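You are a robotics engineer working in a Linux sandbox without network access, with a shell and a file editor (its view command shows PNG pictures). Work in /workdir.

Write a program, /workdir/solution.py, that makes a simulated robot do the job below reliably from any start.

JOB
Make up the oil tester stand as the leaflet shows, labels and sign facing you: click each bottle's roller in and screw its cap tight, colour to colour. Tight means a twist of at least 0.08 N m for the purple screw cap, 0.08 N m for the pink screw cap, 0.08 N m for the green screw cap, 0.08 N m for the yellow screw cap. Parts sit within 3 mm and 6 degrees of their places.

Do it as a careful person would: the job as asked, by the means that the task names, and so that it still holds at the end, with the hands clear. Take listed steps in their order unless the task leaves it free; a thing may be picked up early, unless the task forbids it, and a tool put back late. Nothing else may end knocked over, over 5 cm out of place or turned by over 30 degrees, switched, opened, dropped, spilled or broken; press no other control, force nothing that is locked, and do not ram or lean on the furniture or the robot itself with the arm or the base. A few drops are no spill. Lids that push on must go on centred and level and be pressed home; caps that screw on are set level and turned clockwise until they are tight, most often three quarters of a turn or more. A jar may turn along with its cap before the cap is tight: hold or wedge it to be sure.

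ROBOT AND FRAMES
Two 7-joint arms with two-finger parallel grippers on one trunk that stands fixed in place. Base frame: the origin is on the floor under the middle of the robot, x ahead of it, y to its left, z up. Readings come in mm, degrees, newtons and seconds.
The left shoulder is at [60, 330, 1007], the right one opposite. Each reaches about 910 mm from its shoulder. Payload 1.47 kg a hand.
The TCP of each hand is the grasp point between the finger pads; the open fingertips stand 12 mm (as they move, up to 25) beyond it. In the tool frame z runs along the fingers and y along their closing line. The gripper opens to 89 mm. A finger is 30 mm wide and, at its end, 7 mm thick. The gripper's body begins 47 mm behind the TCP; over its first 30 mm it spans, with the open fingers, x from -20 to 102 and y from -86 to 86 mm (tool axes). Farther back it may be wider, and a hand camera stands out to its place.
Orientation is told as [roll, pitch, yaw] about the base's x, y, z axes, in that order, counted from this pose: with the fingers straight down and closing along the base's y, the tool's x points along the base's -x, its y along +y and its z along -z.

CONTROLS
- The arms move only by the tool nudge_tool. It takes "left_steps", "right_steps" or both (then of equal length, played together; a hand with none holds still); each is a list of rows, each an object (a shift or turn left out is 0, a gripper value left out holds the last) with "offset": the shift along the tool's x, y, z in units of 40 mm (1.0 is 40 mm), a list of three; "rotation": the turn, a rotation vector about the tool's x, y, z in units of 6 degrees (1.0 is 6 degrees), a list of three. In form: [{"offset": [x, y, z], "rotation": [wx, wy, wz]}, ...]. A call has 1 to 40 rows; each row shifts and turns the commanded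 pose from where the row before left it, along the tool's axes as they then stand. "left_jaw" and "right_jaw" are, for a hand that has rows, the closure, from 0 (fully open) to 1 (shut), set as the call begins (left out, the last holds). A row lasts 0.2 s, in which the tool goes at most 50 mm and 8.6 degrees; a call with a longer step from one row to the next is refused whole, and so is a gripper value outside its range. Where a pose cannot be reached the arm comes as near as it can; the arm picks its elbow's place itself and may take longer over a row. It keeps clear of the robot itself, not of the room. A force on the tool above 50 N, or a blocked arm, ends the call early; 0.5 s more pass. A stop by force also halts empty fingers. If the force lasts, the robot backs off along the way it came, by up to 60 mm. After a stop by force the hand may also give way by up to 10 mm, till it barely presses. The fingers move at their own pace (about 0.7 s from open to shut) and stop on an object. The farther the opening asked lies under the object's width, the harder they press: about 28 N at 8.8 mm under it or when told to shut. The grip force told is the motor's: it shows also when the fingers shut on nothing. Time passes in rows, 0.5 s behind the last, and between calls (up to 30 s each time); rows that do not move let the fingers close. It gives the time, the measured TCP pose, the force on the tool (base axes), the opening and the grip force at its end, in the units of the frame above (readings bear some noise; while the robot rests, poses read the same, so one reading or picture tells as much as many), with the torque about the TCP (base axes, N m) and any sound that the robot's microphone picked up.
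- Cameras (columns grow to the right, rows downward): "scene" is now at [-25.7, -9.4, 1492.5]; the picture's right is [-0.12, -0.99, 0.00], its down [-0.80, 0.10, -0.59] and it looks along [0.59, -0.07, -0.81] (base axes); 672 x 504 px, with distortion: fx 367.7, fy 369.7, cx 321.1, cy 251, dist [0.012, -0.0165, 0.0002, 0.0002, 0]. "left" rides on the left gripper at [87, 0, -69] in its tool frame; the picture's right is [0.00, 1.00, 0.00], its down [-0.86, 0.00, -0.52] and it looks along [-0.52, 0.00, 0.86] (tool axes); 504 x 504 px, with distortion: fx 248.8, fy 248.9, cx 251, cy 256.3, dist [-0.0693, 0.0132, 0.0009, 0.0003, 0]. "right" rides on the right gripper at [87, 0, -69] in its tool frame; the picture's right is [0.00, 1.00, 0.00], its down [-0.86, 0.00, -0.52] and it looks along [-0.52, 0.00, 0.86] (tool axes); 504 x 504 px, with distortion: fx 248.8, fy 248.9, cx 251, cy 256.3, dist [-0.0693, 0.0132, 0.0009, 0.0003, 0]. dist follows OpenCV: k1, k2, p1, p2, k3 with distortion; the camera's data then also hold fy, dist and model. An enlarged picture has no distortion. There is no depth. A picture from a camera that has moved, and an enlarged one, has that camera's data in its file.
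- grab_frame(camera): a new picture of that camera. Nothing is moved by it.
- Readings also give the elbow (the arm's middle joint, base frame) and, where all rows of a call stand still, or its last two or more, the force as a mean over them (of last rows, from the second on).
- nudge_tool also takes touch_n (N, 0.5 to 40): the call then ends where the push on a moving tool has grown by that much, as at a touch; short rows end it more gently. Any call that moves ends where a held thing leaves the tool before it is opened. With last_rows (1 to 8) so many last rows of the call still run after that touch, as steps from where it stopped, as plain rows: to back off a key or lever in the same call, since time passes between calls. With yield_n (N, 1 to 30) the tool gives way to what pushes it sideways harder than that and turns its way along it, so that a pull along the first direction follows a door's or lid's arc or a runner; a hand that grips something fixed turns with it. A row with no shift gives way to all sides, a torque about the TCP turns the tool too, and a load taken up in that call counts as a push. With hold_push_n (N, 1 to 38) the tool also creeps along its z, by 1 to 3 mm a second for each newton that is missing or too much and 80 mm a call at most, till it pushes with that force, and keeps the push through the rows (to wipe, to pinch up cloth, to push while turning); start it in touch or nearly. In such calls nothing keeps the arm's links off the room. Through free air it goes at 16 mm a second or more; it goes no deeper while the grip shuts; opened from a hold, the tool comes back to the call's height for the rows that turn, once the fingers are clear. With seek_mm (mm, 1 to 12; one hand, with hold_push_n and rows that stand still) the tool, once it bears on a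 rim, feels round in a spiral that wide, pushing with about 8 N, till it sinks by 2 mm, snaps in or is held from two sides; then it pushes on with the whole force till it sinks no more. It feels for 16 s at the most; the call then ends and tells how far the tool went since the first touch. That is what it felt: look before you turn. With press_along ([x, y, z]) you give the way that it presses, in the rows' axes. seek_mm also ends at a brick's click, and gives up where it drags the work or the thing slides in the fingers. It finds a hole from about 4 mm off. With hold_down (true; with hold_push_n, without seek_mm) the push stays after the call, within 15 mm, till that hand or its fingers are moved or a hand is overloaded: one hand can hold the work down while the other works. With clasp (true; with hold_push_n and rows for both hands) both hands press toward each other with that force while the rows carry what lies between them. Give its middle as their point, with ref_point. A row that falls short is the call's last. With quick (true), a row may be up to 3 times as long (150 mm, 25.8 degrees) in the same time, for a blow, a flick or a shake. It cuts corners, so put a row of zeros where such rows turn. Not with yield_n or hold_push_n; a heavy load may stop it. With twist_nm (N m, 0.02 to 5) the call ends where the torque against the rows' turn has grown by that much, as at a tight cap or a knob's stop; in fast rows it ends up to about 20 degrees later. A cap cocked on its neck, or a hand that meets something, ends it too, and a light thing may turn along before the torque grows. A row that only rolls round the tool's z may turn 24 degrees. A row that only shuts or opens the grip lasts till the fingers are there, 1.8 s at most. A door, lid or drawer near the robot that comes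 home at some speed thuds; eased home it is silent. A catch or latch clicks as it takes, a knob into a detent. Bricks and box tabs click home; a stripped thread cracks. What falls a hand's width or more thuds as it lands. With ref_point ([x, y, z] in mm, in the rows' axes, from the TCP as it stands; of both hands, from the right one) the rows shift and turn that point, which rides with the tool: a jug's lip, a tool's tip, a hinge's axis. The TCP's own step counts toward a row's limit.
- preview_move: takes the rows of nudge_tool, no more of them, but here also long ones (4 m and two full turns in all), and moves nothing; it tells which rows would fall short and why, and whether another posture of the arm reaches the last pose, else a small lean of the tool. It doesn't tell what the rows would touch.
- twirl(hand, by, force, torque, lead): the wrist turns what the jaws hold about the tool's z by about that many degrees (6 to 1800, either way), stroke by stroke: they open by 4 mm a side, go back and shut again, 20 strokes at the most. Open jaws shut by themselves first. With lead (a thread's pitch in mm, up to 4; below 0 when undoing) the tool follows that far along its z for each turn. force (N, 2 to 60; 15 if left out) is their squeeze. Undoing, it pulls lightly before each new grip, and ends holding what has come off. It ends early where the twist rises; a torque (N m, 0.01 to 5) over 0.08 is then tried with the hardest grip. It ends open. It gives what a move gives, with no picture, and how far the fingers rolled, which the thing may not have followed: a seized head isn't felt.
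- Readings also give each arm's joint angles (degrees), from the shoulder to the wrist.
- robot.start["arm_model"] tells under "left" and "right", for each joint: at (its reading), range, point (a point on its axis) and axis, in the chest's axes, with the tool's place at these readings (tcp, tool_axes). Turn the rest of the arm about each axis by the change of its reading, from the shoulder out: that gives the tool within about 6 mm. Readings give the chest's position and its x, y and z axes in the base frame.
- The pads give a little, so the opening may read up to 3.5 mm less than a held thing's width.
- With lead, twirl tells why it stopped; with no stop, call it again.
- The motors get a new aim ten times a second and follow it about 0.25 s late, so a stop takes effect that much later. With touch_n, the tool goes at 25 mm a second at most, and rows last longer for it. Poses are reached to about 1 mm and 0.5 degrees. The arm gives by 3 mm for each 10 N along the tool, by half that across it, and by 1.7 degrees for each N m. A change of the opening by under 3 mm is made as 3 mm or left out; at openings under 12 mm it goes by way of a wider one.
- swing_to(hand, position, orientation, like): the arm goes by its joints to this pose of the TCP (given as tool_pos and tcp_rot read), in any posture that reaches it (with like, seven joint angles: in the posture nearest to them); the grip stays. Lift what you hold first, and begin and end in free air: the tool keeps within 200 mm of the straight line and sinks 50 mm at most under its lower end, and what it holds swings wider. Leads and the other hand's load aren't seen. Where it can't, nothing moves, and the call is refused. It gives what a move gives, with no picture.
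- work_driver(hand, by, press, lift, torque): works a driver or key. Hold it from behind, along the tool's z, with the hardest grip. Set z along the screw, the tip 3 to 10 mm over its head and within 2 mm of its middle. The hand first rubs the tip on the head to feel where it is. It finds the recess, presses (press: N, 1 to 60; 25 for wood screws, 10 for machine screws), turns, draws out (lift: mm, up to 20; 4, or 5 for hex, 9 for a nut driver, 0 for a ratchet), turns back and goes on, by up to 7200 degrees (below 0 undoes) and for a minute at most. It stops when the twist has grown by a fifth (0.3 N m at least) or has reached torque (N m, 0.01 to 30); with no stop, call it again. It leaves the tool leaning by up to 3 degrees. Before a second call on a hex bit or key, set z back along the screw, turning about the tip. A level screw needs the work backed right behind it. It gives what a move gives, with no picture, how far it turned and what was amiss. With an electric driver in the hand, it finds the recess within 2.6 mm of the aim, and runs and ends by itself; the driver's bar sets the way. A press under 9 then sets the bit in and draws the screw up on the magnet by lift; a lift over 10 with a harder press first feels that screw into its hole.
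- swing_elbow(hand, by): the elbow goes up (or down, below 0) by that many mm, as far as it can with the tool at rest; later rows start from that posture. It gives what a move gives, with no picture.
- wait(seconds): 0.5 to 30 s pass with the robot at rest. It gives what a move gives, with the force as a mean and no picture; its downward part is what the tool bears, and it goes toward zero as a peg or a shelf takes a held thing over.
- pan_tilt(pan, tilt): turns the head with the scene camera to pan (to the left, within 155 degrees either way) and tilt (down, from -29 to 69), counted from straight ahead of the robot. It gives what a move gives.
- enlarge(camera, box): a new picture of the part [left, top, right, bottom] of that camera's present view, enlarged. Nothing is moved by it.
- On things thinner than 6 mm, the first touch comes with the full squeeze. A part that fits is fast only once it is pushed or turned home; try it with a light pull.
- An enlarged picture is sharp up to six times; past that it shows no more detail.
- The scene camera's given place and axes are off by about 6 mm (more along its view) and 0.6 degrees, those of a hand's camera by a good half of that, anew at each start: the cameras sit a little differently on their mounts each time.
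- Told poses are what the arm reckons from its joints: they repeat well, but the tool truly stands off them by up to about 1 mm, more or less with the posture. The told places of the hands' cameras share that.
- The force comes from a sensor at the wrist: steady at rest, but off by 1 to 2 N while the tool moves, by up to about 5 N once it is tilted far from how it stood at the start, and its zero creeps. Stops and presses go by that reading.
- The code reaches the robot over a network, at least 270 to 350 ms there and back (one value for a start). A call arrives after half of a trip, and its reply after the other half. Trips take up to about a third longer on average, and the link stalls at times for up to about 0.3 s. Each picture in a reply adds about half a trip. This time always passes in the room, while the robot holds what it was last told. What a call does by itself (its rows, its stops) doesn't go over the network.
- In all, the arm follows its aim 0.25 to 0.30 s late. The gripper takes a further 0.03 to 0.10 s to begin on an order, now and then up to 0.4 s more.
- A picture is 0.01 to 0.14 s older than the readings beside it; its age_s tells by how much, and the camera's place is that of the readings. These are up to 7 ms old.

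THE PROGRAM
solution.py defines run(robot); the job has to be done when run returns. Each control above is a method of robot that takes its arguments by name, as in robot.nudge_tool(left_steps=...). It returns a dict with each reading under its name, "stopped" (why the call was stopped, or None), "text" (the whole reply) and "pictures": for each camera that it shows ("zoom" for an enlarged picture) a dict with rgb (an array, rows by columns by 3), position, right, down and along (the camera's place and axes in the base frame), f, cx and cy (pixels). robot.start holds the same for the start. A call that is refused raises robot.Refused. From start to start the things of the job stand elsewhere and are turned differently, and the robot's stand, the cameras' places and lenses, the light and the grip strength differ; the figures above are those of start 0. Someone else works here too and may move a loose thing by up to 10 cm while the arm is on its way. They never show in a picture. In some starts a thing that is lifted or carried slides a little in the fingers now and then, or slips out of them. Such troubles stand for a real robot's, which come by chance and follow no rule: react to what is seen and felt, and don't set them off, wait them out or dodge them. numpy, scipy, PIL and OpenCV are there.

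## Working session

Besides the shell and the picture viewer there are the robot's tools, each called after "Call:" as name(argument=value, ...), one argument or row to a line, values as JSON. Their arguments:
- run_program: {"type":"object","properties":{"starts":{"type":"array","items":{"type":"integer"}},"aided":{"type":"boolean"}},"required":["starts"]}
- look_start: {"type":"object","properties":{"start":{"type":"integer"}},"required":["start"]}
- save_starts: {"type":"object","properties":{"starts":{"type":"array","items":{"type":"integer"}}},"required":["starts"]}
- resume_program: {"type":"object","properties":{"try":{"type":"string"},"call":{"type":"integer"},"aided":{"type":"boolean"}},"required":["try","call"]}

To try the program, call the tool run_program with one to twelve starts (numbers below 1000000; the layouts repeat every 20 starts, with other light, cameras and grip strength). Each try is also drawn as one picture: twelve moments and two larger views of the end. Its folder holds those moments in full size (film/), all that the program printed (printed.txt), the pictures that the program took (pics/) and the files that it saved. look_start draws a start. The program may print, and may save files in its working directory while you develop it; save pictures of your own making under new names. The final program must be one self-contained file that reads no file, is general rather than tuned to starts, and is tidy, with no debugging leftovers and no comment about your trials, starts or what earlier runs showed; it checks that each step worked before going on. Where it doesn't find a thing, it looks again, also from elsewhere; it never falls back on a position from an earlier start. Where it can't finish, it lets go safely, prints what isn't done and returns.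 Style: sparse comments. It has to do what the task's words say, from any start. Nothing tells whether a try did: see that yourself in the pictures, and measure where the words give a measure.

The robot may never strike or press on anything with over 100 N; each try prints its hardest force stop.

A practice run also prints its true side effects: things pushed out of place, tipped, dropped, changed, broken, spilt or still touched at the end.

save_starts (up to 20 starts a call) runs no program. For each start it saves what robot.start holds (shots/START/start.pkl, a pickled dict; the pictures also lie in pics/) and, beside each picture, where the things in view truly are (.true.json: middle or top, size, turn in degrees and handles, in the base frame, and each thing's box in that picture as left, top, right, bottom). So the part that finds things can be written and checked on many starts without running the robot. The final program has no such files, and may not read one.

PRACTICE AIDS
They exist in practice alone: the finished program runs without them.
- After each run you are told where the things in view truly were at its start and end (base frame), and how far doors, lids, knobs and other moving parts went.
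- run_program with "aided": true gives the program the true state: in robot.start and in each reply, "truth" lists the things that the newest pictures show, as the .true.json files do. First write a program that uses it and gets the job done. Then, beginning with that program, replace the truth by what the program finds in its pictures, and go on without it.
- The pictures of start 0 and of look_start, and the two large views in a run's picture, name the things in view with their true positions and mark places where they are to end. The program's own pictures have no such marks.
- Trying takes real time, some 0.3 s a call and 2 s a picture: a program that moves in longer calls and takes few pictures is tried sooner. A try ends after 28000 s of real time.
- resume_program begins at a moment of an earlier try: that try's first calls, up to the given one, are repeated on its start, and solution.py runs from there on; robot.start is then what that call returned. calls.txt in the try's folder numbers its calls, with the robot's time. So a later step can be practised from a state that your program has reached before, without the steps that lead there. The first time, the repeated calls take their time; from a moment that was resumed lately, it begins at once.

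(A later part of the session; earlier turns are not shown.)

Call:
run_program(
  starts=[77,80,84,85,86,87],
  aided=true,
)

```text
start 77: the program ran to its end; ended at 1746 s after 800 calls; force stops 0; side effects: none; picture: runs/046_start77/film.png
truly, at the start (base frame, mm): calm blend bottle middle [732.0, -200.0, 787.0], turned -76.0 degrees; love blend bottle middle [735.0, -275.0, 787.0], turned -112.0 degrees; luck blend bottle middle [732.0, 220.0, 787.0], turned -99.0 degrees; joy blend bottle middle [735.0, 295.0, 787.0], turned -63.0 degrees; oil sign middle [809.0, 255.0, 813.0], turned -90.0 degrees; scent strip holder middle [802.0, -235.0, 788.0], turned 0.0 degrees; purple roller middle [602.0, 225.0, 764.0], turned 0.0 degrees; purple screw cap middle [665.0, -270.0, 766.0], turned 0.0 degrees; pink roller middle [602.0, -260.0, 764.0], turned 0.0 degrees; pink screw cap middle [665.0, 220.0, 766.0], turned 0.0 degrees; green roller middle [602.0, -205.0, 764.0], turned 0.0 degrees; green screw cap middle [665.0, 290.0, 766.0], turned 0.0 degrees; yellow roller middle [602.0, 280.0, 764.0], turned 0.0 degrees; yellow screw cap middle [665.0, -200.0, 766.0], turned 0.0 degrees; door middle [0.0, -672.0, 999.0], turned to 0.0 degrees (shut 0.0, open 100.0)
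truly, at the end (base frame, mm): calm blend bottle middle [720.0, 125.0, 797.0], turned -92.0 degrees; love blend bottle middle [720.0, 67.0, 797.0], turned -93.0 degrees; luck blend bottle middle [720.0, 9.0, 797.0], turned -93.0 degrees; joy blend bottle middle [720.0, -49.0, 797.0], turned -92.0 degrees; oil sign middle [777.0, 38.0, 825.0], turned -90.0 degrees; scent strip holder middle [732.0, -107.0, 804.0], turned -31.0 degrees; purple roller middle [720.0, 125.0, 839.0], turned -20.0 degrees; purple screw cap middle [720.0, 125.0, 839.0], turned 77.0 degrees; pink roller middle [720.0, 67.0, 839.0], turned 28.0 degrees; pink screw cap middle [720.0, 67.0, 839.0], turned 36.0 degrees; green roller middle [720.0, 9.0, 839.0], turned 24.0 degrees; green screw cap middle [720.0, 9.0, 839.0], turned 31.0 degrees; yellow roller middle [720.0, -49.0, 839.0], turned -32.0 degrees; yellow screw cap middle [720.0, -49.0, 839.0], turned 81.0 degrees; moon t-shirt middle [785.0, 531.0, 775.0], its own corners (two of the hem, then the upper outer ends) [[810.0, 471.0, 741.0], [763.0, 522.0, 741.0], [797.0, 635.0, 742.0], [825.0, 555.0, 741.0]], the middle of its top edge [806.0, 547.0, 817.0], 17% lying open; oil work board middle [702.0, 10.0, 753.0], turned -90.0 degrees
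truly, parts that move: door turns from 0 (shut) to 100 (open) degrees: 0 at the start, 0 to 0 on the way, 0 at the end
<pu 15/20> <ye 19/25> <ho 8/17>  end t1746 calls 800 pics 131 real 905

start 80: the program ran to its end; ended at 2034 s after 918 calls; force stops 0; side effects: none; picture: runs/046_start80/film.png
truly, at the start (base frame, mm): calm blend bottle middle [732.0, -200.0, 787.0], turned -76.0 degrees; love blend bottle middle [735.0, -275.0, 787.0], turned -112.0 degrees; luck blend bottle middle [732.0, 220.0, 787.0], turned -99.0 degrees; joy blend bottle middle [735.0, 295.0, 787.0], turned -63.0 degrees; oil sign middle [809.0, 255.0, 813.0], turned -90.0 degrees; scent strip holder middle [802.0, -235.0, 788.0], turned 0.0 degrees; purple roller middle [602.0, 225.0, 764.0], turned 0.0 degrees; purple screw cap middle [665.0, -270.0, 766.0], turned 0.0 degrees; pink roller middle [602.0, -260.0, 764.0], turned 0.0 degrees; pink screw cap middle [665.0, 220.0, 766.0], turned 0.0 degrees; green roller middle [602.0, -205.0, 764.0], turned 0.0 degrees; green screw cap middle [665.0, 290.0, 766.0], turned 0.0 degrees; yellow roller middle [602.0, 280.0, 764.0], turned 0.0 degrees; yellow screw cap middle [665.0, -200.0, 766.0], turned 0.0 degrees; oil work board middle [702.0, 10.0, 753.0], turned -90.0 degrees; tester stand middle [737.0, 10.0, 764.0], turned -90.0 degrees
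truly, at the end (base frame, mm): calm blend bottle middle [722.0, 125.0, 797.0], turned -93.0 degrees; love blend bottle middle [721.0, 66.0, 797.0], turned -92.0 degrees; luck blend bottle middle [721.0, 9.0, 797.0], turned -92.0 degrees; joy blend bottle middle [689.0, -49.0, 817.0], turned -90.0 degrees; oil sign middle [778.0, 37.0, 825.0], turned -90.0 degrees; scent strip holder middle [735.0, -107.0, 804.0], turned 74.0 degrees; purple roller middle [722.0, 125.0, 839.0], turned -20.0 degrees; purple screw cap middle [722.0, 125.0, 839.0], turned 77.0 degrees; pink screw cap middle [721.0, 66.0, 839.0], turned 36.0 degrees; green screw cap middle [721.0, 9.0, 839.0], turned 33.0 degrees; yellow roller middle [603.0, 280.0, 764.0], turned 0.0 degrees; yellow screw cap middle [666.0, -200.0, 766.0], turned 0.0 degrees; moon t-shirt middle [785.0, 531.0, 775.0], its own corners (two of the hem, then the upper outer ends) [[810.0, 471.0, 741.0], [763.0, 522.0, 741.0], [797.0, 635.0, 742.0], [825.0, 555.0, 741.0]], the middle of its top edge [806.0, 547.0, 817.0], 17% lying open; oil work board middle [703.0, 10.0, 753.0], turned -90.0 degrees; tester stand middle [739.0, 9.0, 764.0], turned -90.0 degrees
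Not done: the yellow bottle; it lies where it can't be gripped.
Not done: the yellow roller; it could not be begun.
Not done: the yellow cap; it could not be begun.
<pi 15/20> <gr 12/20> <ye 20/25> [yellow-bottle p82: it lies where it can't] [yellow-bottle p84: it lies where it can't] [yellow-bottle p86: it lies where it can't] [yellow-bottle p88: it lies where it can't] ...14 end t2034 calls 918 pics 156 real 1038

start 84: the program ran to its end; ended at 2054 s after 946 calls; force stops 0; side effects: none; picture: runs/046_start84/film.png
truly, at the start (base frame, mm): calm blend bottle middle [732.0, -200.0, 787.0], turned -76.0 degrees; love blend bottle middle [735.0, -275.0, 787.0], turned -112.0 degrees; luck blend bottle middle [732.0, 220.0, 787.0], turned -99.0 degrees; joy blend bottle middle [735.0, 295.0, 787.0], turned -63.0 degrees; oil sign middle [809.0, 255.0, 813.0], turned -90.0 degrees; scent strip holder middle [802.0, -235.0, 788.0], turned 0.0 degrees; purple roller middle [602.0, 225.0, 764.0], turned 0.0 degrees; purple screw cap middle [665.0, -270.0, 766.0], turned 0.0 degrees; pink roller middle [602.0, -260.0, 764.0], turned 0.0 degrees; pink screw cap middle [665.0, 220.0, 766.0], turned 0.0 degrees; green roller middle [602.0, -205.0, 764.0], turned 0.0 degrees; green screw cap middle [665.0, 290.0, 766.0], turned 0.0 degrees; yellow roller middle [602.0, 280.0, 764.0], turned 0.0 degrees; yellow screw cap middle [665.0, -200.0, 766.0], turned 0.0 degrees; oil work board middle [702.0, 10.0, 753.0], turned -90.0 degrees; tester stand middle [737.0, 10.0, 764.0], turned -90.0 degrees
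truly, at the end (base frame, mm): calm blend bottle middle [722.0, 125.0, 797.0], turned -92.0 degrees; love blend bottle middle [722.0, 67.0, 797.0], turned -93.0 degrees; luck blend bottle middle [722.0, 9.0, 797.0], turned -93.0 degrees; joy blend bottle middle [721.0, -49.0, 797.0], turned -92.0 degrees; oil sign middle [778.0, 37.0, 825.0], turned -90.0 degrees; scent strip holder middle [735.0, -108.0, 804.0], turned 75.0 degrees; purple roller middle [722.0, 125.0, 839.0], turned -19.0 degrees; purple screw cap middle [722.0, 125.0, 839.0], turned 78.0 degrees; pink screw cap middle [722.0, 67.0, 839.0], turned 36.0 degrees; green screw cap middle [722.0, 9.0, 839.0], turned 32.0 degrees; yellow roller middle [721.0, -49.0, 839.0], turned -32.0 degrees; yellow screw cap middle [721.0, -49.0, 839.0], turned 81.0 degrees; moon t-shirt middle [785.0, 531.0, 775.0], its own corners (two of the hem, then the upper outer ends) [[810.0, 471.0, 741.0], [763.0, 522.0, 741.0], [797.0, 635.0, 742.0], [825.0, 555.0, 741.0]], the middle of its top edge [806.0, 547.0, 817.0], 17% lying open; oil work board middle [703.0, 10.0, 753.0], turned -90.0 degrees; tester stand middle [740.0, 10.0, 764.0], turned -90.0 degrees
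<pu 11/20> <pi 16/20> <gr 16/20> [green-bottle p63: it has moved] [green-bottle p66: it has moved] [green-bottle p69: it has moved] [green-bottle p72: it has moved] ...8 end t2054 calls 946 pics 166 real 1081

start 85: the program ran to its end; ended at 1672 s after 746 calls; force stops 0; side effects: none; picture: runs/046_start85/film.png
truly, at the start (base frame, mm): calm blend bottle middle [732.0, -200.0, 787.0], turned -76.0 degrees; love blend bottle middle [735.0, -275.0, 787.0], turned -112.0 degrees; luck blend bottle middle [732.0, 220.0, 787.0], turned -99.0 degrees; joy blend bottle middle [735.0, 295.0, 787.0], turned -63.0 degrees; oil sign middle [809.0, 255.0, 813.0], turned -90.0 degrees; scent strip holder middle [802.0, -235.0, 788.0], turned 0.0 degrees; purple roller middle [602.0, 225.0, 764.0], turned 0.0 degrees; purple screw cap middle [665.0, -270.0, 766.0], turned 0.0 degrees; pink roller middle [602.0, -260.0, 764.0], turned 0.0 degrees; pink screw cap middle [665.0, 220.0, 766.0], turned 0.0 degrees; green roller middle [602.0, -205.0, 764.0], turned 0.0 degrees; green screw cap middle [665.0, 290.0, 766.0], turned 0.0 degrees; yellow roller middle [602.0, 280.0, 764.0], turned 0.0 degrees; yellow screw cap middle [665.0, -200.0, 766.0], turned 0.0 degrees
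truly, at the end (base frame, mm): calm blend bottle middle [721.0, 125.0, 797.0], turned -92.0 degrees; love blend bottle middle [720.0, 67.0, 797.0], turned -93.0 degrees; luck blend bottle middle [720.0, 9.0, 797.0], turned -93.0 degrees; joy blend bottle middle [720.0, -48.0, 797.0], turned -92.0 degrees; oil sign middle [777.0, 38.0, 825.0], turned -90.0 degrees; scent strip holder middle [732.0, -107.0, 804.0], turned 74.0 degrees; purple roller middle [721.0, 125.0, 839.0], turned -20.0 degrees; purple screw cap middle [721.0, 125.0, 839.0], turned 78.0 degrees; pink roller middle [720.0, 67.0, 839.0], turned 28.0 degrees; pink screw cap middle [720.0, 67.0, 839.0], turned 36.0 degrees; green roller middle [720.0, 9.0, 839.0], turned 25.0 degrees; green screw cap middle [720.0, 9.0, 839.0], turned 32.0 degrees; yellow roller middle [720.0, -48.0, 839.0], turned -32.0 degrees; yellow screw cap middle [720.0, -48.0, 839.0], turned 80.0 degrees; moon t-shirt middle [785.0, 531.0, 775.0], its own corners (two of the hem, then the upper outer ends) [[810.0, 471.0, 741.0], [763.0, 522.0, 741.0], [797.0, 635.0, 742.0], [825.0, 555.0, 741.0]], the middle of its top edge [806.0, 547.0, 817.0], 17% lying open; oil work board middle [702.0, 10.0, 753.0], turned -90.0 degrees
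<gr 12/20> [green-bottle p39: the held thing left th]  end t1672 calls 746 pics 123 real 874

start 86: the program ran to its end; ended at 2204 s after 1014 calls; force stops 0; side effects: none; picture: runs/046_start86/film.png
truly, at the start (base frame, mm): calm blend bottle middle [732.0, -200.0, 787.0], turned -76.0 degrees; love blend bottle middle [735.0, -275.0, 787.0], turned -112.0 degrees; luck blend bottle middle [732.0, 220.0, 787.0], turned -99.0 degrees; joy blend bottle middle [735.0, 295.0, 787.0], turned -63.0 degrees; oil sign middle [809.0, 255.0, 813.0], turned -90.0 degrees; scent strip holder middle [802.0, -235.0, 788.0], turned 0.0 degrees; purple roller middle [602.0, 225.0, 764.0], turned 0.0 degrees; purple screw cap middle [665.0, -270.0, 766.0], turned 0.0 degrees; pink roller middle [602.0, -260.0, 764.0], turned 0.0 degrees; pink screw cap middle [665.0, 220.0, 766.0], turned 0.0 degrees; green roller middle [602.0, -205.0, 764.0], turned 0.0 degrees; green screw cap middle [665.0, 290.0, 766.0], turned 0.0 degrees; yellow roller middle [602.0, 280.0, 764.0], turned 0.0 degrees; yellow screw cap middle [665.0, -200.0, 766.0], turned 0.0 degrees; oil work board middle [702.0, 10.0, 753.0], turned -90.0 degrees; tester stand middle [737.0, 10.0, 764.0], turned -90.0 degrees
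truly, at the end (base frame, mm): calm blend bottle middle [721.0, 124.0, 797.0], turned -92.0 degrees; love blend bottle middle [720.0, 66.0, 797.0], turned -92.0 degrees; luck blend bottle middle [720.0, 8.0, 797.0], turned -92.0 degrees; joy blend bottle middle [627.0, 101.0, 787.0], turned 0.0 degrees; oil sign middle [777.0, 36.0, 825.0], turned -90.0 degrees; scent strip holder middle [734.0, -110.0, 804.0], turned 74.0 degrees; purple roller middle [721.0, 124.0, 839.0], turned -20.0 degrees; purple screw cap middle [721.0, 124.0, 839.0], turned 77.0 degrees; pink roller middle [720.0, 66.0, 839.0], turned 29.0 degrees; pink screw cap middle [720.0, 66.0, 839.0], turned 36.0 degrees; green roller middle [720.0, 8.0, 839.0], turned 25.0 degrees; green screw cap middle [720.0, 8.0, 839.0], turned 31.0 degrees; yellow roller middle [603.0, 280.0, 764.0], turned 0.0 degrees; yellow screw cap middle [665.0, -200.0, 766.0], turned 0.0 degrees; moon t-shirt middle [785.0, 531.0, 775.0], its own corners (two of the hem, then the upper outer ends) [[810.0, 471.0, 741.0], [763.0, 522.0, 741.0], [797.0, 635.0, 742.0], [825.0, 555.0, 741.0]], the middle of its top edge [806.0, 547.0, 817.0], 17% lying open; oil work board middle [702.0, 10.0, 753.0], turned -90.0 degrees
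Not done: the yellow bottle; it has moved.
Not done: the yellow roller; it could not be begun.
Not done: the yellow cap; it could not be begun.
<pu 17/21> [pink-bottle p38: the right arm can't re] <gr 12/20> <ye 16/25> [yellow-bottle p85: it has moved] [yellow-bottle p93: it has moved] [yellow-bottle p103: it isn't to be seen] ...13 end t2204 calls 1014 pics 204 real 1150

start 87: the program ran to its end; ended at 2005 s after 881 calls; force stops 0; side effects: none; picture: runs/046_start87/film.png
truly, at the start (base frame, mm): calm blend bottle middle [732.0, -200.0, 787.0], turned -76.0 degrees; love blend bottle middle [735.0, -275.0, 787.0], turned -112.0 degrees; luck blend bottle middle [732.0, 220.0, 787.0], turned -99.0 degrees; joy blend bottle middle [735.0, 295.0, 787.0], turned -63.0 degrees; oil sign middle [809.0, 255.0, 813.0], turned -90.0 degrees; scent strip holder middle [802.0, -235.0, 788.0], turned 0.0 degrees; purple roller middle [602.0, 225.0, 764.0], turned 0.0 degrees; purple screw cap middle [665.0, -270.0, 766.0], turned 0.0 degrees; pink roller middle [602.0, -260.0, 764.0], turned 0.0 degrees; pink screw cap middle [665.0, 220.0, 766.0], turned 0.0 degrees; green roller middle [602.0, -205.0, 764.0], turned 0.0 degrees; green screw cap middle [665.0, 290.0, 766.0], turned 0.0 degrees; yellow roller middle [602.0, 280.0, 764.0], turned 0.0 degrees; yellow screw cap middle [665.0, -200.0, 766.0], turned 0.0 degrees; oil work board middle [702.0, 10.0, 753.0], turned -90.0 degrees; tester stand middle [737.0, 10.0, 764.0], turned -90.0 degrees
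truly, at the end (base frame, mm): calm blend bottle middle [721.0, 124.0, 797.0], turned -92.0 degrees; love blend bottle middle [720.0, 66.0, 797.0], turned -92.0 degrees; luck blend bottle middle [720.0, 9.0, 797.0], turned -92.0 degrees; joy blend bottle middle [720.0, -49.0, 797.0], turned -92.0 degrees; oil sign middle [777.0, 38.0, 825.0], turned -90.0 degrees; scent strip holder middle [733.0, -109.0, 804.0], turned 69.0 degrees; purple roller middle [721.0, 124.0, 839.0], turned -19.0 degrees; purple screw cap middle [721.0, 124.0, 839.0], turned 78.0 degrees; pink screw cap middle [720.0, 66.0, 839.0], turned 36.0 degrees; green roller middle [720.0, 9.0, 839.0], turned 25.0 degrees; green screw cap middle [720.0, 9.0, 839.0], turned 32.0 degrees; yellow roller middle [720.0, -49.0, 839.0], turned -32.0 degrees; yellow screw cap middle [720.0, -49.0, 839.0], turned 81.0 degrees; moon t-shirt middle [785.0, 531.0, 775.0], its own corners (two of the hem, then the upper outer ends) [[810.0, 471.0, 741.0], [763.0, 522.0, 741.0], [797.0, 635.0, 742.0], [825.0, 555.0, 741.0]], the middle of its top edge [806.0, 547.0, 817.0], 17% lying open; oil work board middle [702.0, 10.0, 753.0], turned -90.0 degrees; tester stand middle [738.0, 10.0, 764.0], turned -90.0 degrees
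<gr 10/20> <ye 18/25> <ho 11/17>  end t2005 calls 881 pics 145 real 1008
```

```bash
cd /workdir && ls && cat build.sh && wc -l src/*.py && ls runs | tail -20
```

```text
__pycache__
build.sh
dev
mont.py
pics
runs
shots
show.py
solution.py
src
start0
#!/bin/bash
# build.sh            -> final program;  build.sh dev [extra files] -> with dev hooks
cd /workdir
if [ "$1" = dev ]; then shift; cat src/*.py dev/hooks.py "$@" > solution.py; else cat src/*.py > solution.py; fi
python3 -m py_compile solution.py && wc -l solution.py
  119 src/1_geometry.py
  146 src/2_pictures.py
   87 src/3_calib.py
  270 src/4_parts.py
  221 src/5_arm.py
  731 src/6_job.py
 1574 total
044_start70
044_start71
044_start72
044_start73
044_start74
044_start75
045_start76
045_start77
045_start78
045_start79
045_start80
045_start81
045_start82
045_start83
046_start77
046_start80
046_start84
046_start85
046_start86
046_start87
```

```bash
cd /workdir && cat src/6_job.py
```

```text
# ---------------------------------------------------------------- the job

BOTTLES, ROLLERS, CAPS = ({colour: Part(kind, colour) for colour in COLOURS} for kind in (BOTTLE, ROLLER, CAP))
STRIP_HOLDER, OIL_SIGN = Part(HOLDER, "yellow"), Part(SIGN, "yellow")
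LEAFLET_ORDER = [*BOTTLES.values(), *ROLLERS.values(), *CAPS.values(), STRIP_HOLDER, OIL_SIGN]
SEARCH_ORDER = [*BOTTLES.values(), STRIP_HOLDER, OIL_SIGN, *CAPS.values(), *ROLLERS.values()]

# Camera places for a look over the left half of the table, from the stand; a second set looks from elsewhere.
LOOKOUTS = (((-144, 150, 270), (-144, 310, 270)), ((-190, 40, 290), (-60, 200, 290), (-120, 380, 290)))
ATTEMPTS = 12


@dataclass(frozen=True)
class Grip:
    """How a standing part is held and set in."""
    height: float       # of the ref point over the part's foot
    ref: tuple
    opening: float
    tilts: tuple        # in order of preference
    lead_in: float      # from where it first may touch down to where it rests
    touch: float


GRIPS = {
    BOTTLE: Grip(48, (0, 0, 12), 40, (31, 23, 39, 15), 20, 10),
    ROLLER: Grip(18.5, (-6, 0, 20), 24, tuple(range(15, 41, 2)), 7, 3),
    CAP: Grip(24, (0, 0, 12), 36, tuple(range(15, 45, 2)), 20, 3),
    HOLDER: Grip(40, (0, 0, 14), 48, (35, 41, 29, 47), 14, 8),
}
LYING_GRIPS = {BOTTLE: (40, 30, 48, 20, 56, 10, 63, 2), CAP: (17, 24, 10, 31, 3), HOLDER: (30, 20, 38, 10, 46, 2)}
RAISING_GRIPS = {BOTTLE: 45, CAP: 20, HOLDER: 33}


@dataclass(frozen=True)
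class Plan:
    """One carry: a part is gripped at this height along its axis and ends with its foot at the spot."""
    arm: Arm
    height: float
    ref: tuple
    opening: float
    pick: tuple
    place: tuple
    spot: np.ndarray
    cost: float

    def tools(self, pose):
        """The tool poses at both ends, for a part that starts at this pose."""
        start, end = lean(*self.pick), lean(*self.place)
        axis = end @ start.T @ pose.R[:, 2]
        return (Pose(pose(self.height * UP) - start @ self.ref, start),
                Pose(self.spot + self.height * axis - end @ self.ref, end))


def stroke(tilt):
    """Half the turn of one screwing stroke."""
    return 60 if tilt < 20 else 45


def place_on_stand(part):
    """Where the part's foot ends, in the stand's frame."""
    if part.kind in (HOLDER, SIGN):
        return HOLE if part.kind is HOLDER else SLOT
    return SOCKET[part.colour] + {BOTTLE: 0, ROLLER: 68, CAP: 63}[part.kind] * UP


class Job:
    def __init__(self, robot):
        self.robot = robot
        self.arms = [Arm(robot, "left"), Arm(robot, "right")]
        self.stand = None
        self.site = None        # where the stand was first found
        self.loose = {}         # part -> pose where it was last seen
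        self.delivered = set()  # brought to their places, whatever came of it
        self.secured = set()    # felt to be seated, clicked or tight
        self.placed = set()     # also seen to be so
        self.turned = Counter()
        self.misses = Counter()  # picks that failed
        self.chance = np.random.default_rng(0)
        self.fixtures = []      # points of the racks that the parts come in
        self.carried = None
        self.held = None        # the carried part's pose in the tool frame
        self.origin = None      # its pose when it was picked up

    # ------------------------------------------------------------ room and paths

    @property
    def board(self):
        return self.stand.p[2] - STAND_HEIGHT

    @property
    def filled(self):
        return [colour for colour, bottle in BOTTLES.items() if bottle in self.delivered]

    def obstacles(self, but=None):
        bodies = [pose(part.kind.body) for part, pose in self.loose.items() if part != but]
        bodies += [self.stand(place_on_stand(part) + part.kind.body) for part in self.delivered if part != but]
        return np.vstack([self.stand(STAND_BODY), *self.fixtures, *bodies])

    def use(self, arm, ref=(0, 0, 0)):
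        for other in self.arms:
            if other is not arm:
                other.park()
        arm.ref = vec(*ref)

    def travel(self, arm, point, angles, part=None, **options):
        """Go up, across and down, high enough for the hand and what it carries to clear all on the way."""
        start, angles, obstacles = arm.point, np.r_[angles, 0][:3], self.obstacles(but=part)
        obstacles = obstacles[obstacles[:, 2] > self.board + 5]
        bodies = [(hand_points(max(arm.width, options.get("width", 0))), 30, 16)]
        if self.held:
            bodies.append((self.held(part.kind.body), 18, 14 + 0.6 * part.kind.middle))
        level = min(start[2], point[2])
        for share in np.linspace(0, 1, 6 + int(norm(point - start) / 20)):
            R = lean(*(arm.angles + share * (angles - arm.angles)))
            tool = Pose((start + share * (point - start)) * (1, 1, 0) - R @ arm.ref, R)
            for points, radius, gap in bodies:
                points = tool(points)
                below = np.where(cdist(points[:, :2], obstacles[:, :2]) < radius, obstacles[:, 2], self.board).max(1)
                level = max(level, gap + np.max(below - points[:, 2]))
        pause = None, None
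        arm.move((raised(start, level), None), pause, (raised(point, level), angles), pause, (point, None), **options)

    # ------------------------------------------------------------ looking

    def look_down(self, arm, camera):
        self.use(arm, arm.mount.p)
        self.travel(arm, camera, (0, CAMERA_DOWN), width=FULL_WIDTH)
        return arm.picture((72, 0, 432, 360))

    def sight_stand(self):
        """A first idea of the stand's place, from the head."""
        for pan, tilt, box in ((0, 45, (186, 140, 486, 365)), (0, 45, (96, 72, 576, 432)),
                               (20, 45, (156, 117, 516, 387)), (-20, 45, (156, 117, 516, 387))):
            self.robot.pan_tilt(pan=pan, tilt=tilt)
            self.stand = find_stand(View(self.robot.enlarge(camera="scene", box=list(box))["pictures"]["zoom"]))
            if self.stand:
                return
        raise Setback("the stand isn't to be seen")

    def measure_stand(self, arm, level=None):
        for offset in ((-100, 50, 255), (-80, 0, 300), (-150, 0, 300)):
            view = self.look_down(arm, self.stand.p + vec(*offset) * (1, arm.side, 1))
            stand = find_stand(view, level, self.filled)
            if stand:
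                self.stand = stand
                return view
        raise Setback("the stand isn't to be seen")

    def prepare(self):
        for arm in self.arms:
            arm.move((vec(430, 300 * arm.side, 1060), None))
        for arm in self.arms:
            arm.unfold()
        self.sight_stand()
        levels = []
        for arm in self.arms:
            for offset in ((-97, 20, 110), (-70, 0, 125), (-130, 60, 110)):
                self.use(arm)
                self.travel(arm, self.stand.p + vec(*offset) * (1, arm.side, 1), (0, CAMERA_DOWN))
                if arm.calibrate():
                    break
            else:
                raise Setback(f"the {arm.hand} camera can't make out its fingers")
            arm.balance = white_balance(self.measure_stand(arm), self.stand)
            levels.append(self.stand.p[2])
            self.stand.p[2] = np.mean(levels)
            self.site = self.stand
            self.survey(arm, LOOKOUTS[0])
        self.note_racks()

    def note_racks(self):
        rollers = [pose.p for part, pose in self.loose.items() if part.kind is ROLLER]
        for one, other in product(rollers, rollers):
            if norm(one - other) < 70:
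                self.fixtures.append((one + other) / 2 + block((-18, 18), (-18, 18), (2, 8), 6))
        if OIL_SIGN in self.loose:
            self.fixtures.append(self.loose[OIL_SIGN](block((-10, 10), (-68, 68), (4, 16), 7)))

    def survey(self, arm, lookouts):
        """Find the loose parts on this arm's half of the table."""
        arm.park()
        views = [self.look_down(arm, self.site.p + vec(*offset) * (1, arm.side, 1)) for offset in lookouts]
        stand, share = fit_stand(views[0], self.stand, 0, self.filled)
        if share > 0.55:
            self.stand = stand
        else:
            self.measure_stand(arm, self.stand.p[2])
        return self.find_parts(views, arm.side)

    def find_parts(self, views, side):
        for view in views:
            for points, shades in STAND_MARKS:
                view.explain(self.stand(points), shades, 0.5)
            for part in self.delivered:
                view.explain(self.stand(place_on_stand(part) + part.kind.body))
        ground = self.site.p + grid(np.arange(-220, 170, 5), np.arange(-30, 450, 5) * side, [-STAND_HEIGHT])
        ground, found = np.vstack([ground, self.stand(STAND_TOP)]), []
        for part in SEARCH_ORDER:
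            pose, score = (None, 0) if part in self.delivered else search(views, part, ground, self.loose.get(part))
            if score > 0.62:
                self.loose[part] = pose
                found.append(part)
                for view in views:
                    view.explain(pose(part.kind.body))
        return found

    def arms_by_side(self, point):
        return self.arms if point[1] > self.site.p[1] else self.arms[::-1]

    def arm_for(self, camera):
        """The arm that is at work, unless the place is well on the other's side."""
        return max(self.arms, key=lambda arm: arm.side * (camera - self.site.p)[1] - 260 * arm.parked)

    def locate(self, part):
        """Survey till the part is found; after repeated misses the search begins elsewhere."""
        ways = list(product(LOOKOUTS, self.arms_by_side(self.loose.get(part, self.site).p)))
        first = self.misses[part] // 2 % len(ways)
        for lookouts, arm in ways[first:] + ways[:first]:
            if part in self.survey(arm, lookouts):
                pose = self.loose[part]
                if part.kind is BOTTLE and is_upright(pose):
                    self.loose[part] = self.find_label(part, pose)
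                if part.kind is CAP and not is_upright(pose):
                    self.loose[part] = self.find_opening(pose)
                return self.loose[part]
        self.loose.pop(part, None)
        raise Setback("it isn't to be seen")

    def find_label(self, part, pose):
        """A standing bottle's pose with its label seen; of its four faces, the farthest is known by the others."""
        faces = sorted((pose @ Pose(R=turn("z", 90 * k)) for k in range(4)), key=lambda face: abs(face.yaw))
        marks = [-1, -1, -1, -0.3]
        for k, face in enumerate(faces[:3]):
            camera = np.r_[face((-140, 0, 0))[:2], self.board + 280]
            view = self.look_down(self.arm_for(camera), camera)
            marks[k] = label_mark(view, part, polish([view], part, face, (1,))[0])
            if marks[k] > 0.3:
                break
        return faces[np.argmax(marks)]

    def find_opening(self, pose):
        """A lying cap's pose with its foot at the end that is dark, being open."""
        flipped = pose @ Pose(33.5 * UP, turn("x", 180))
        brightness = []
        for end in (pose, flipped):
            camera = end(-170 * UP) + 260 * UP
            arm = self.arm_for(camera)
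            self.look_down(arm, camera)
            view = arm.look(end.p, 50)
            face, flank = (sample(view.rgb, view.project(p)) for p in (end(ring(4, 0)), end(17 * UP) + ring(4, 11)))
            brightness.append(face.mean() / flank.mean())
        return pose if brightness[0] < brightness[1] else flipped

    # ------------------------------------------------------------ planning a carry

    def choose(self, part, plans):
        """The cheapest plan that is in reach and has room at both ends; after misses, other plans get their turn."""
        pose, obstacles = self.loose[part], self.obstacles(but=part)
        ground = pose(part.kind.outline)[:, 2].min() if not is_upright(pose) else pose.p[2] - part.kind.rest
        doubt = 25 * max(self.misses[part] - 1, 0)
        best, best_gap = None, 0.5
        for plan in sorted(plans, key=lambda p: p.cost + self.chance.uniform(0, doubt)):
            start, end = plan.tools(pose)
            if plan.arm.can_work_at(start) and plan.arm.can_work_at(end):
                gap = clearance(start, plan.opening, obstacles, ground)
                if gap > best_gap:
                    gap = min(gap, clearance(end, plan.opening, obstacles, self.board - 2))
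                if gap > 3:
                    return plan
                if gap > best_gap:
                    best, best_gap = plan, gap
        return best

    def crossing(self, arm, pose):
        """The cost of reaching over to the other arm's side."""
        return 500 * (arm.side * (pose.p - self.stand.p)[1] < -100)

    def pick_yaws(self, part, pose):
        if part.kind is BOTTLE:
            return [yaw for yaw in wrap(pose.yaw + np.arange(4) * 90) if abs(yaw) < 110]
        return steps(90, 15)

    def plans_to_stand(self, part, pose):
        grip, spot = GRIPS[part.kind], self.stand(place_on_stand(part))
        for arm, (rank, tilt), yaw in product(self.arms, enumerate(grip.tilts), self.pick_yaws(part, pose)):
            outward = bearing(spot - arm.shoulder)
            ends = {BOTTLE: [self.stand.yaw] if abs(wrap(yaw - pose.yaw)) < 1 else [],
                    ROLLER: [outward],
                    CAP: [outward + stroke(tilt)],
                    HOLDER: [self.stand.yaw - arm.side * a for a in (75, 60, 45, 0)]}[part.kind]
            for k, end in enumerate(ends):
                cost = 10 * rank + 15 * k + abs(yaw) / 3 + self.crossing(arm, pose)
                yield Plan(arm, grip.height, grip.ref, grip.opening, (yaw, tilt), (end, tilt), spot, cost)

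    def free_spots(self, part, arm):
        """The two best places on the board in front of the stand, with a cost for being crowded."""
        others, spots = self.obstacles(but=part), []
        for y in (90, 50, 10, 120, -40):
            spot = self.site(vec(-110, y * arm.side, -STAND_HEIGHT))
            room = norm((others - spot)[:, :2]).min()
            if room > 40:
                spots.append((spot, abs(y - 90) / 4 + 5 * max(0, 54 - room)))
        return sorted(spots, key=lambda s: s[1])[:2]

    def plans_aside(self, part, pose):
        """Carry a standing part to a free spot, a bottle with its label turned toward the robot."""
        grip = GRIPS[part.kind]
        for arm, tilt, yaw in product(self.arms, (15, 31, 43), self.pick_yaws(part, pose)):
            wanted = wrap(yaw - pose.yaw) if part.kind is BOTTLE else 0
            for (spot, cost), end in product(self.free_spots(part, arm), {0, wanted, np.clip(wanted, -90, 90)}):
                cost += 3 * abs(wanted - end) + abs(yaw) / 3 + tilt + self.crossing(arm, pose)
                if abs(end) < 110:
                    yield Plan(arm, grip.height, grip.ref, grip.opening, (yaw, tilt), (end, tilt), spot, cost)

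    def plans_for_fallen(self, part, pose):
< truncated lines 318-408 >
... the carried part by touch to about this pose and leave it there."""
        point, angles = self.aim(arm, goal)
        self.travel(arm, point + 24 * UP, angles, part, step=25)
        arm.settle(point + 24 * UP)
        arm.lower(45, 3, 3)
        self.let_go(arm, opening)
        self.delivered.discard(part)
        self.loose[part] = goal
        arm.rise(60)

    def rearrange(self, part):
        """Bring a part, or else a neighbour that is in its way, to where it is easier to grip."""
        middles = {other: pose(other.kind.middle * UP) for other, pose in self.loose.items()}
        for other in sorted(middles, key=lambda p: norm(middles[p] - middles[part])):
            if other.kind in LYING_GRIPS and norm(middles[other] - middles[part]) < 130:
                pose = self.loose[part] if other == part else self.locate(other)
                plans = self.plans_aside if is_upright(pose) else self.plans_for_fallen
                plan = self.choose(other, plans(other, pose))
                if plan:
                    plan = self.take(other, plan)
                    self.set_down(plan.arm, other, plan.tools(self.origin)[1] @ self.held, plan.opening)
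                    return
        raise Setback("it lies where it can't be gripped")

    def seat(self, arm, part, goal, lead_in, touch, step):
        """Lower the carried part along its axis till it rests at the goal, trying beside it if it stops high."""
        axis, height = goal.R[:, 2], lead_in + 6
        self.delivered.add(part)
        self.loose.pop(part, None)
        for dx, dy in ((0, 0), (0, 0), *ring(1.3, 0, 6)[:, :2], *ring(2.8, 0, 8)[:, :2]):
            point, angles = self.aim(arm, goal.shifted((dx, dy, 0)))
            start = point + height * axis
            arm.move((raised(start, arm.point[2]), angles), (start, None), step=10)
            arm.settle(start)
            if not arm.lower(height + touch + 14, step, touch, axis):
                raise Setback("it found no seat")
            height = (arm.reached - point) @ axis + 1.5
            if height < 4.5:
                return
            arm.push((arm.point + 1.5 * axis, None))
            # A cap may have caught the thread, and then would lift its bottle.
            if part.kind is CAP and height < 12:
                continue
            if part.kind is not SIGN and self.check_hold(arm, part):
                arm.rise(lead_in, step=5)
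                height = lead_in + 6
        if part.kind is CAP:
            self.held = None
        else:
            arm.rise(lead_in, step=5)
        raise Setback("it won't go in")

    # ------------------------------------------------------------ the steps

    def fit(self, part):
        """Take a bottle, roller, cap or the holder to its place."""
        if part in self.delivered and self.resume(part):
            return
        pose = self.locate(part)
        plan = self.choose(part, self.plans_to_stand(part, pose)) if is_upright(pose) else None
        if not plan:
            self.rearrange(part)
            raise Setback("there is no room to grip it or set it in")
        plan = self.take(part, plan)
        arm, grip = plan.arm, GRIPS[part.kind]
        goal = plan.tools(self.origin)[1] @ self.held
        proud = {ROLLER: 1.2, CAP: 6}.get(part.kind, 0) * UP
        arm.rise(16, step=6)

        hover = goal.p + proud + (grip.lead_in + grip.height + 28) * UP
        back = max(32, norm(arm.under_camera(hover, plan.place) - hover))
        self.travel(arm, hover - back * heading(plan.place[0]), plan.place, part, step=25)
        self.check_hold(arm, part)
        foot = self.sight_place(arm, part)
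        self.seat(arm, part, Pose(foot + proud, goal.R), grip.lead_in, grip.touch, 1.5 if part.kind is ROLLER else 2.5)
        self.secure(arm, part)
        seen = self.inspect(arm, part, Pose(foot, goal.R), plan.place)
        if not seen or self.faces_away(part, seen):
            raise Setback("it isn't in its place")

    def resume(self, part):
        """Finish a part that an earlier attempt left or lost at its place; false if it must be fetched anew."""
        self.loose[part] = pose = self.stand @ Pose(place_on_stand(part))
        plan = self.choose(part, [replace(plan, pick=plan.place) for plan in self.plans_to_stand(part, pose)])
        seen = plan and self.inspect(plan.arm, part, pose, plan.place)
        if seen and self.faces_away(part, seen):
            self.forget(part)
            self.loose[part] = seen
            self.rearrange(part)
            return False
        if seen and part.kind in (ROLLER, CAP) and part not in self.secured:
            self.take(part, plan)
            self.held = None
            self.secure(plan.arm, part)
        del self.loose[part]
        if not seen:
            self.forget(part)
        return bool(seen)

    def forget(self, part):
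        for record in (self.delivered, self.secured, self.placed):
            record.discard(part)
        self.turned[part] = 0

    def sight_place(self, arm, part):
        """Where the part's foot is to end, measured from the hand's present pose."""
        foot = self.stand(place_on_stand(part))
        if part.kind in (BOTTLE, HOLDER):
            stand, share = fit_stand(arm.look(np.r_[foot[:2], self.stand.p[2]], 110), self.stand, 1, self.filled)
            if share < 0.35:
                raise Setback("the stand has moved")
            return np.r_[stand(place_on_stand(part))[:2], foot[2]]
        bottle, pose = BOTTLES[part.colour], self.stand @ Pose(SOCKET[part.colour])
        view = arm.look(pose(60 * UP), 35)
        pose = fit_standing(view, BOTTLE, pose, 5)
        if not pose:
            self.placed.discard(bottle)
            raise Setback("its bottle has moved")
        return np.r_[pose.p[:2], foot[2]]

    def secure(self, arm, part):
        if part.kind is ROLLER:
            self.click(arm)
        if part.kind is CAP:
            self.screw(arm, part)
        self.secured.add(part)
        self.let_go(arm, 28 if part.kind is ROLLER else GRIPS[part.kind].opening - 2)

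    def click(self, arm):
        """Press a roller home; the arm gives, so the aim goes well past it and comes back."""
        contact = arm.point
        for force in (18, 22, 26):
            if "snap" not in arm.heard:
                arm.push((contact - (force + 7) * UP - 3 * heading(arm.angles[0]), None), step=1.5, touch_n=force)
                arm.push((contact - UP, None), step=5, rest=1)
        if "snap" not in arm.heard:
            raise Setback("it didn't click")

    def screw(self, arm, part):
        """Turn a cap in strokes till it stands a firm twist twice running."""
        point, (yaw, tilt, _) = arm.point, arm.angles
        sweep, held_firm = 2 * stroke(tilt), False
        self.held = None
        while self.turned[part] < 1300:
            arm.push((point - 2.5 * UP, None), step=1)
            end = point - (2.5 + sweep / 120) * UP, (yaw - sweep, tilt)
            stopped = self.turned[part] > 600 or held_firm or arm.push(end, swing=6, twist_nm=0.08)
            stopped = stopped and arm.push(end, swing=1.5, twist_nm=0.18)
            gained = yaw - arm.angles[0]
            self.turned[part] += gained
            if stopped and held_firm and gained < 20:
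                if self.turned[part] < 500:
                    break
                return
            held_firm = stopped
            point = point - gained / 120 * UP * (self.turned[part] < 760)
            arm.push((point, None), rest=1)
            # A sideways load tells that the hand turns off the cap's axis.
            load = arm.force
            arm.set_width(32)
            point = point + np.clip(0.3 * (load - arm.force), -1, 1) * (1, 1, 0)
            arm.push((point, (yaw, tilt)), swing=8)
            arm.set_width(0)
        raise Setback("it doesn't screw down")

    def inspect(self, arm, part, pose, angles):
        """The part's pose as seen from above, or None if it isn't in its place."""
        self.use(arm, GRIPS[part.kind].ref)
        over = np.r_[pose.p[:2], self.stand.p[2] + 126]
        if arm.point[2] < over[2] - 5:
            arm.rise(over[2] - arm.point[2])
        self.travel(arm, arm.under_camera(over, angles), angles, width=70)
        seen = pinpoint(arm.look(pose(part.kind.middle * UP), 50), part, pose)
        if not seen or norm(seen.p - pose.p) > 3.5:
            return None
        return self.find_label(part, seen) if part.kind is BOTTLE else seen

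    def faces_away(self, part, pose):
        return part.kind is BOTTLE and abs(wrap(pose.yaw - self.stand.yaw)) > 45

    def face_sign(self, arm, guesses):
        """The sign's pose from a picture taken in front of it."""
        self.use(arm, arm.mount.p)
        self.travel(arm, guesses[0]((-170, 0, 270)), (guesses[0].yaw, 60), width=FULL_WIDTH)
        view = arm.look(guesses[0](75 * UP), 85)
        return fit_sign(view, guesses, vec(2, 2, 1, 1, 3, 2))

    def put_up_sign(self, part):
        if part in self.delivered:
            self.straighten_sign(part, self.arms[0])
            return
        pose = self.locate(part)
        arm, helper = self.arms_by_side(pose.p)
        pose = self.face_sign(arm, [pose @ Pose(R=turn("y", tip)) for tip in (0, -2, 2, -4, 4)])
        if not pose:
            raise Setback("it has moved")

        # It stands too far off to be gripped upright, so the hand banks toward the robot.
        grip = vec(0, -35 * arm.side, 121)
        self.use(arm, (0, 0, 25))
        point = pose(grip - (3, 0, 0))
        for bank in range(5, 13):
            angles = pose.yaw - 90 * arm.side, 45, bank * arm.side
            tool = Pose(point - lean(*angles) @ arm.ref, lean(*angles))
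            if arm.stretch(tool) < MAX_STRETCH:
                break
        self.travel(arm, point + 35 * UP, angles, part, width=20)
        arm.settle(point + 35 * UP)
        if arm.lower(35, 5, 6):
            raise Setback("the fingers met something")
        R = turn("z", pose.yaw) @ turn("y", -bank)
        self.close_on(arm, part, Pose(point - R @ grip, R), tool)
        arm.push((arm.point + (-3, 0, 25), None), step=3)
        arm.move((arm.point + (-20, 0, 35), (angles[0], 45, 5 * arm.side)))

        goal = self.stand @ Pose(SLOT + (0.7, 0, 0), turn("y", -5))
        for distance in (140, 170, 110, 200):
            try:
                arm.ref = vec(0, 0, 25)
                self.travel(arm, *self.aim(arm, goal.shifted(48 * UP)), part, step=25)
                self.check_sign_hold(arm, helper, distance)
                arm.ref = self.held.p
                self.seat(arm, part, goal, 16, 3, 2)
                break
            except Setback:
                if distance == 200 or arm.width < 1:
                    raise
        self.let_go(arm, 20)
        arm.rise(50)
        self.straighten_sign(part, arm)

    def check_sign_hold(self, arm, helper, distance):
        """Measure the carried sign against the stand with the other hand's camera."""
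        helper.ref = np.zeros(3)
        lookout = self.stand((-177, -distance * arm.side, 131)), (self.stand.yaw + 35 * arm.side, 55)
        try:
            helper.move(lookout, width=FULL_WIDTH)
            view = helper.look(self.stand(SLOT + 85 * UP), 120)
        finally:
            helper.park()
        stand, share = fit_stand(view, self.stand, 1, self.filled)
        stand = stand if share > 0.3 else self.stand
        expected = stand @ self.stand.inverse() @ arm.tool @ self.held
        pivot = Pose(expected.inverse()(arm.reached))
        guesses = [expected.shifted(-drop * UP) @ pivot @ Pose(R=turn("x", roll)) @ pivot.inverse()
                   for drop, roll in product(range(0, 19, 3), steps(20, 2))]
        seen = fit_sign(view, guesses, vec(1.5, 3, 3, 2, 1, 0.5))
        if not seen:
            raise Setback("it doesn't sit right in the fingers")
        self.held = arm.tool.inverse() @ self.stand @ stand.inverse() @ seen

    def straighten_sign(self, part, arm):
        """The slot has play: grip the sign by its near end and set it upright till it stays so."""
        upright, bank = self.stand @ Pose(SLOT), 1.1
        for allowed in (1.7, 1.7, 1.9, 2.1, 2.2, 2.3):
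            pose = self.face_sign(arm, [upright @ Pose(R=turn("y", tip)) for tip in (0, -2, 2, -4, 4, -5.5, 5.5)])
            if not pose:
                self.forget(part)
                raise Setback("it isn't in its slot")
            tip = np.degrees(pose.R[:, 2] @ upright.R[:, 0])
            if abs(tip) < allowed:
                return
            bank += 0.4 if tip > 0 else -0.2
            self.use(arm, (0, 0, 25))
            point = upright((-120 * np.radians(bank), 47 * arm.side, 120))
            self.travel(arm, point + 35 * UP, (self.stand.yaw - 90 * arm.side, 55, bank * arm.side), part, width=34)
            arm.settle(point + 35 * UP)
            if arm.lower(35, 5, 6):
                raise Setback("the fingers met something")
            arm.set_width(0)
            arm.push((arm.point + 4 * UP, None), (arm.point + (-2.5, 0, 4), None), step=1)
            arm.lower(12, 1, 3)
            arm.set_width(24)
            arm.rise(50)
        raise Setback("it leans in its slot")

    # ------------------------------------------------------------ the whole

    def back_out(self):
        """Put back what is still held, open the hand and draw it clear."""
        for arm in self.arms:
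            if not arm.parked:
                with suppress(Setback):
                    if self.held and arm.width > 1.0:
                        self.set_down(arm, self.carried, self.origin, arm.width + 14)
                with suppress(Setback):
                    self.let_go(arm, arm.width + 12 if arm.width < 40 else arm.width)
                    arm.park()

    def is_due(self, part):
        before = {ROLLER: BOTTLES, CAP: ROLLERS}.get(part.kind)
        return part not in self.placed and (not before or {before[part.colour], BOTTLES[part.colour]} <= self.delivered)

    def attempt(self, part):
        for arm in self.arms:
            arm.heard = ""
        if part.kind is SIGN:
            self.put_up_sign(part)
        else:
            self.fit(part)
        self.placed.add(part)

    def run(self):
        try:
            self.prepare()
        except Setback as setback:
            print(f"Nothing is done: {setback}.")
            return
        attempts, setbacks = Counter(), {}
        while part := next((p for p in LEAFLET_ORDER if self.is_due(p) and attempts[p] < ATTEMPTS), None):
            attempts[part] += 1
            try:
                self.attempt(part)
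            except Setback as setback:
                setbacks[part] = setback
                self.back_out()
        self.back_out()
        for part in LEAFLET_ORDER:
            if part not in self.placed:
                print(f"Not done: the {part}; {setbacks.get(part, 'it could not be begun')}.")


def run(robot):
    Job(robot).run()
```

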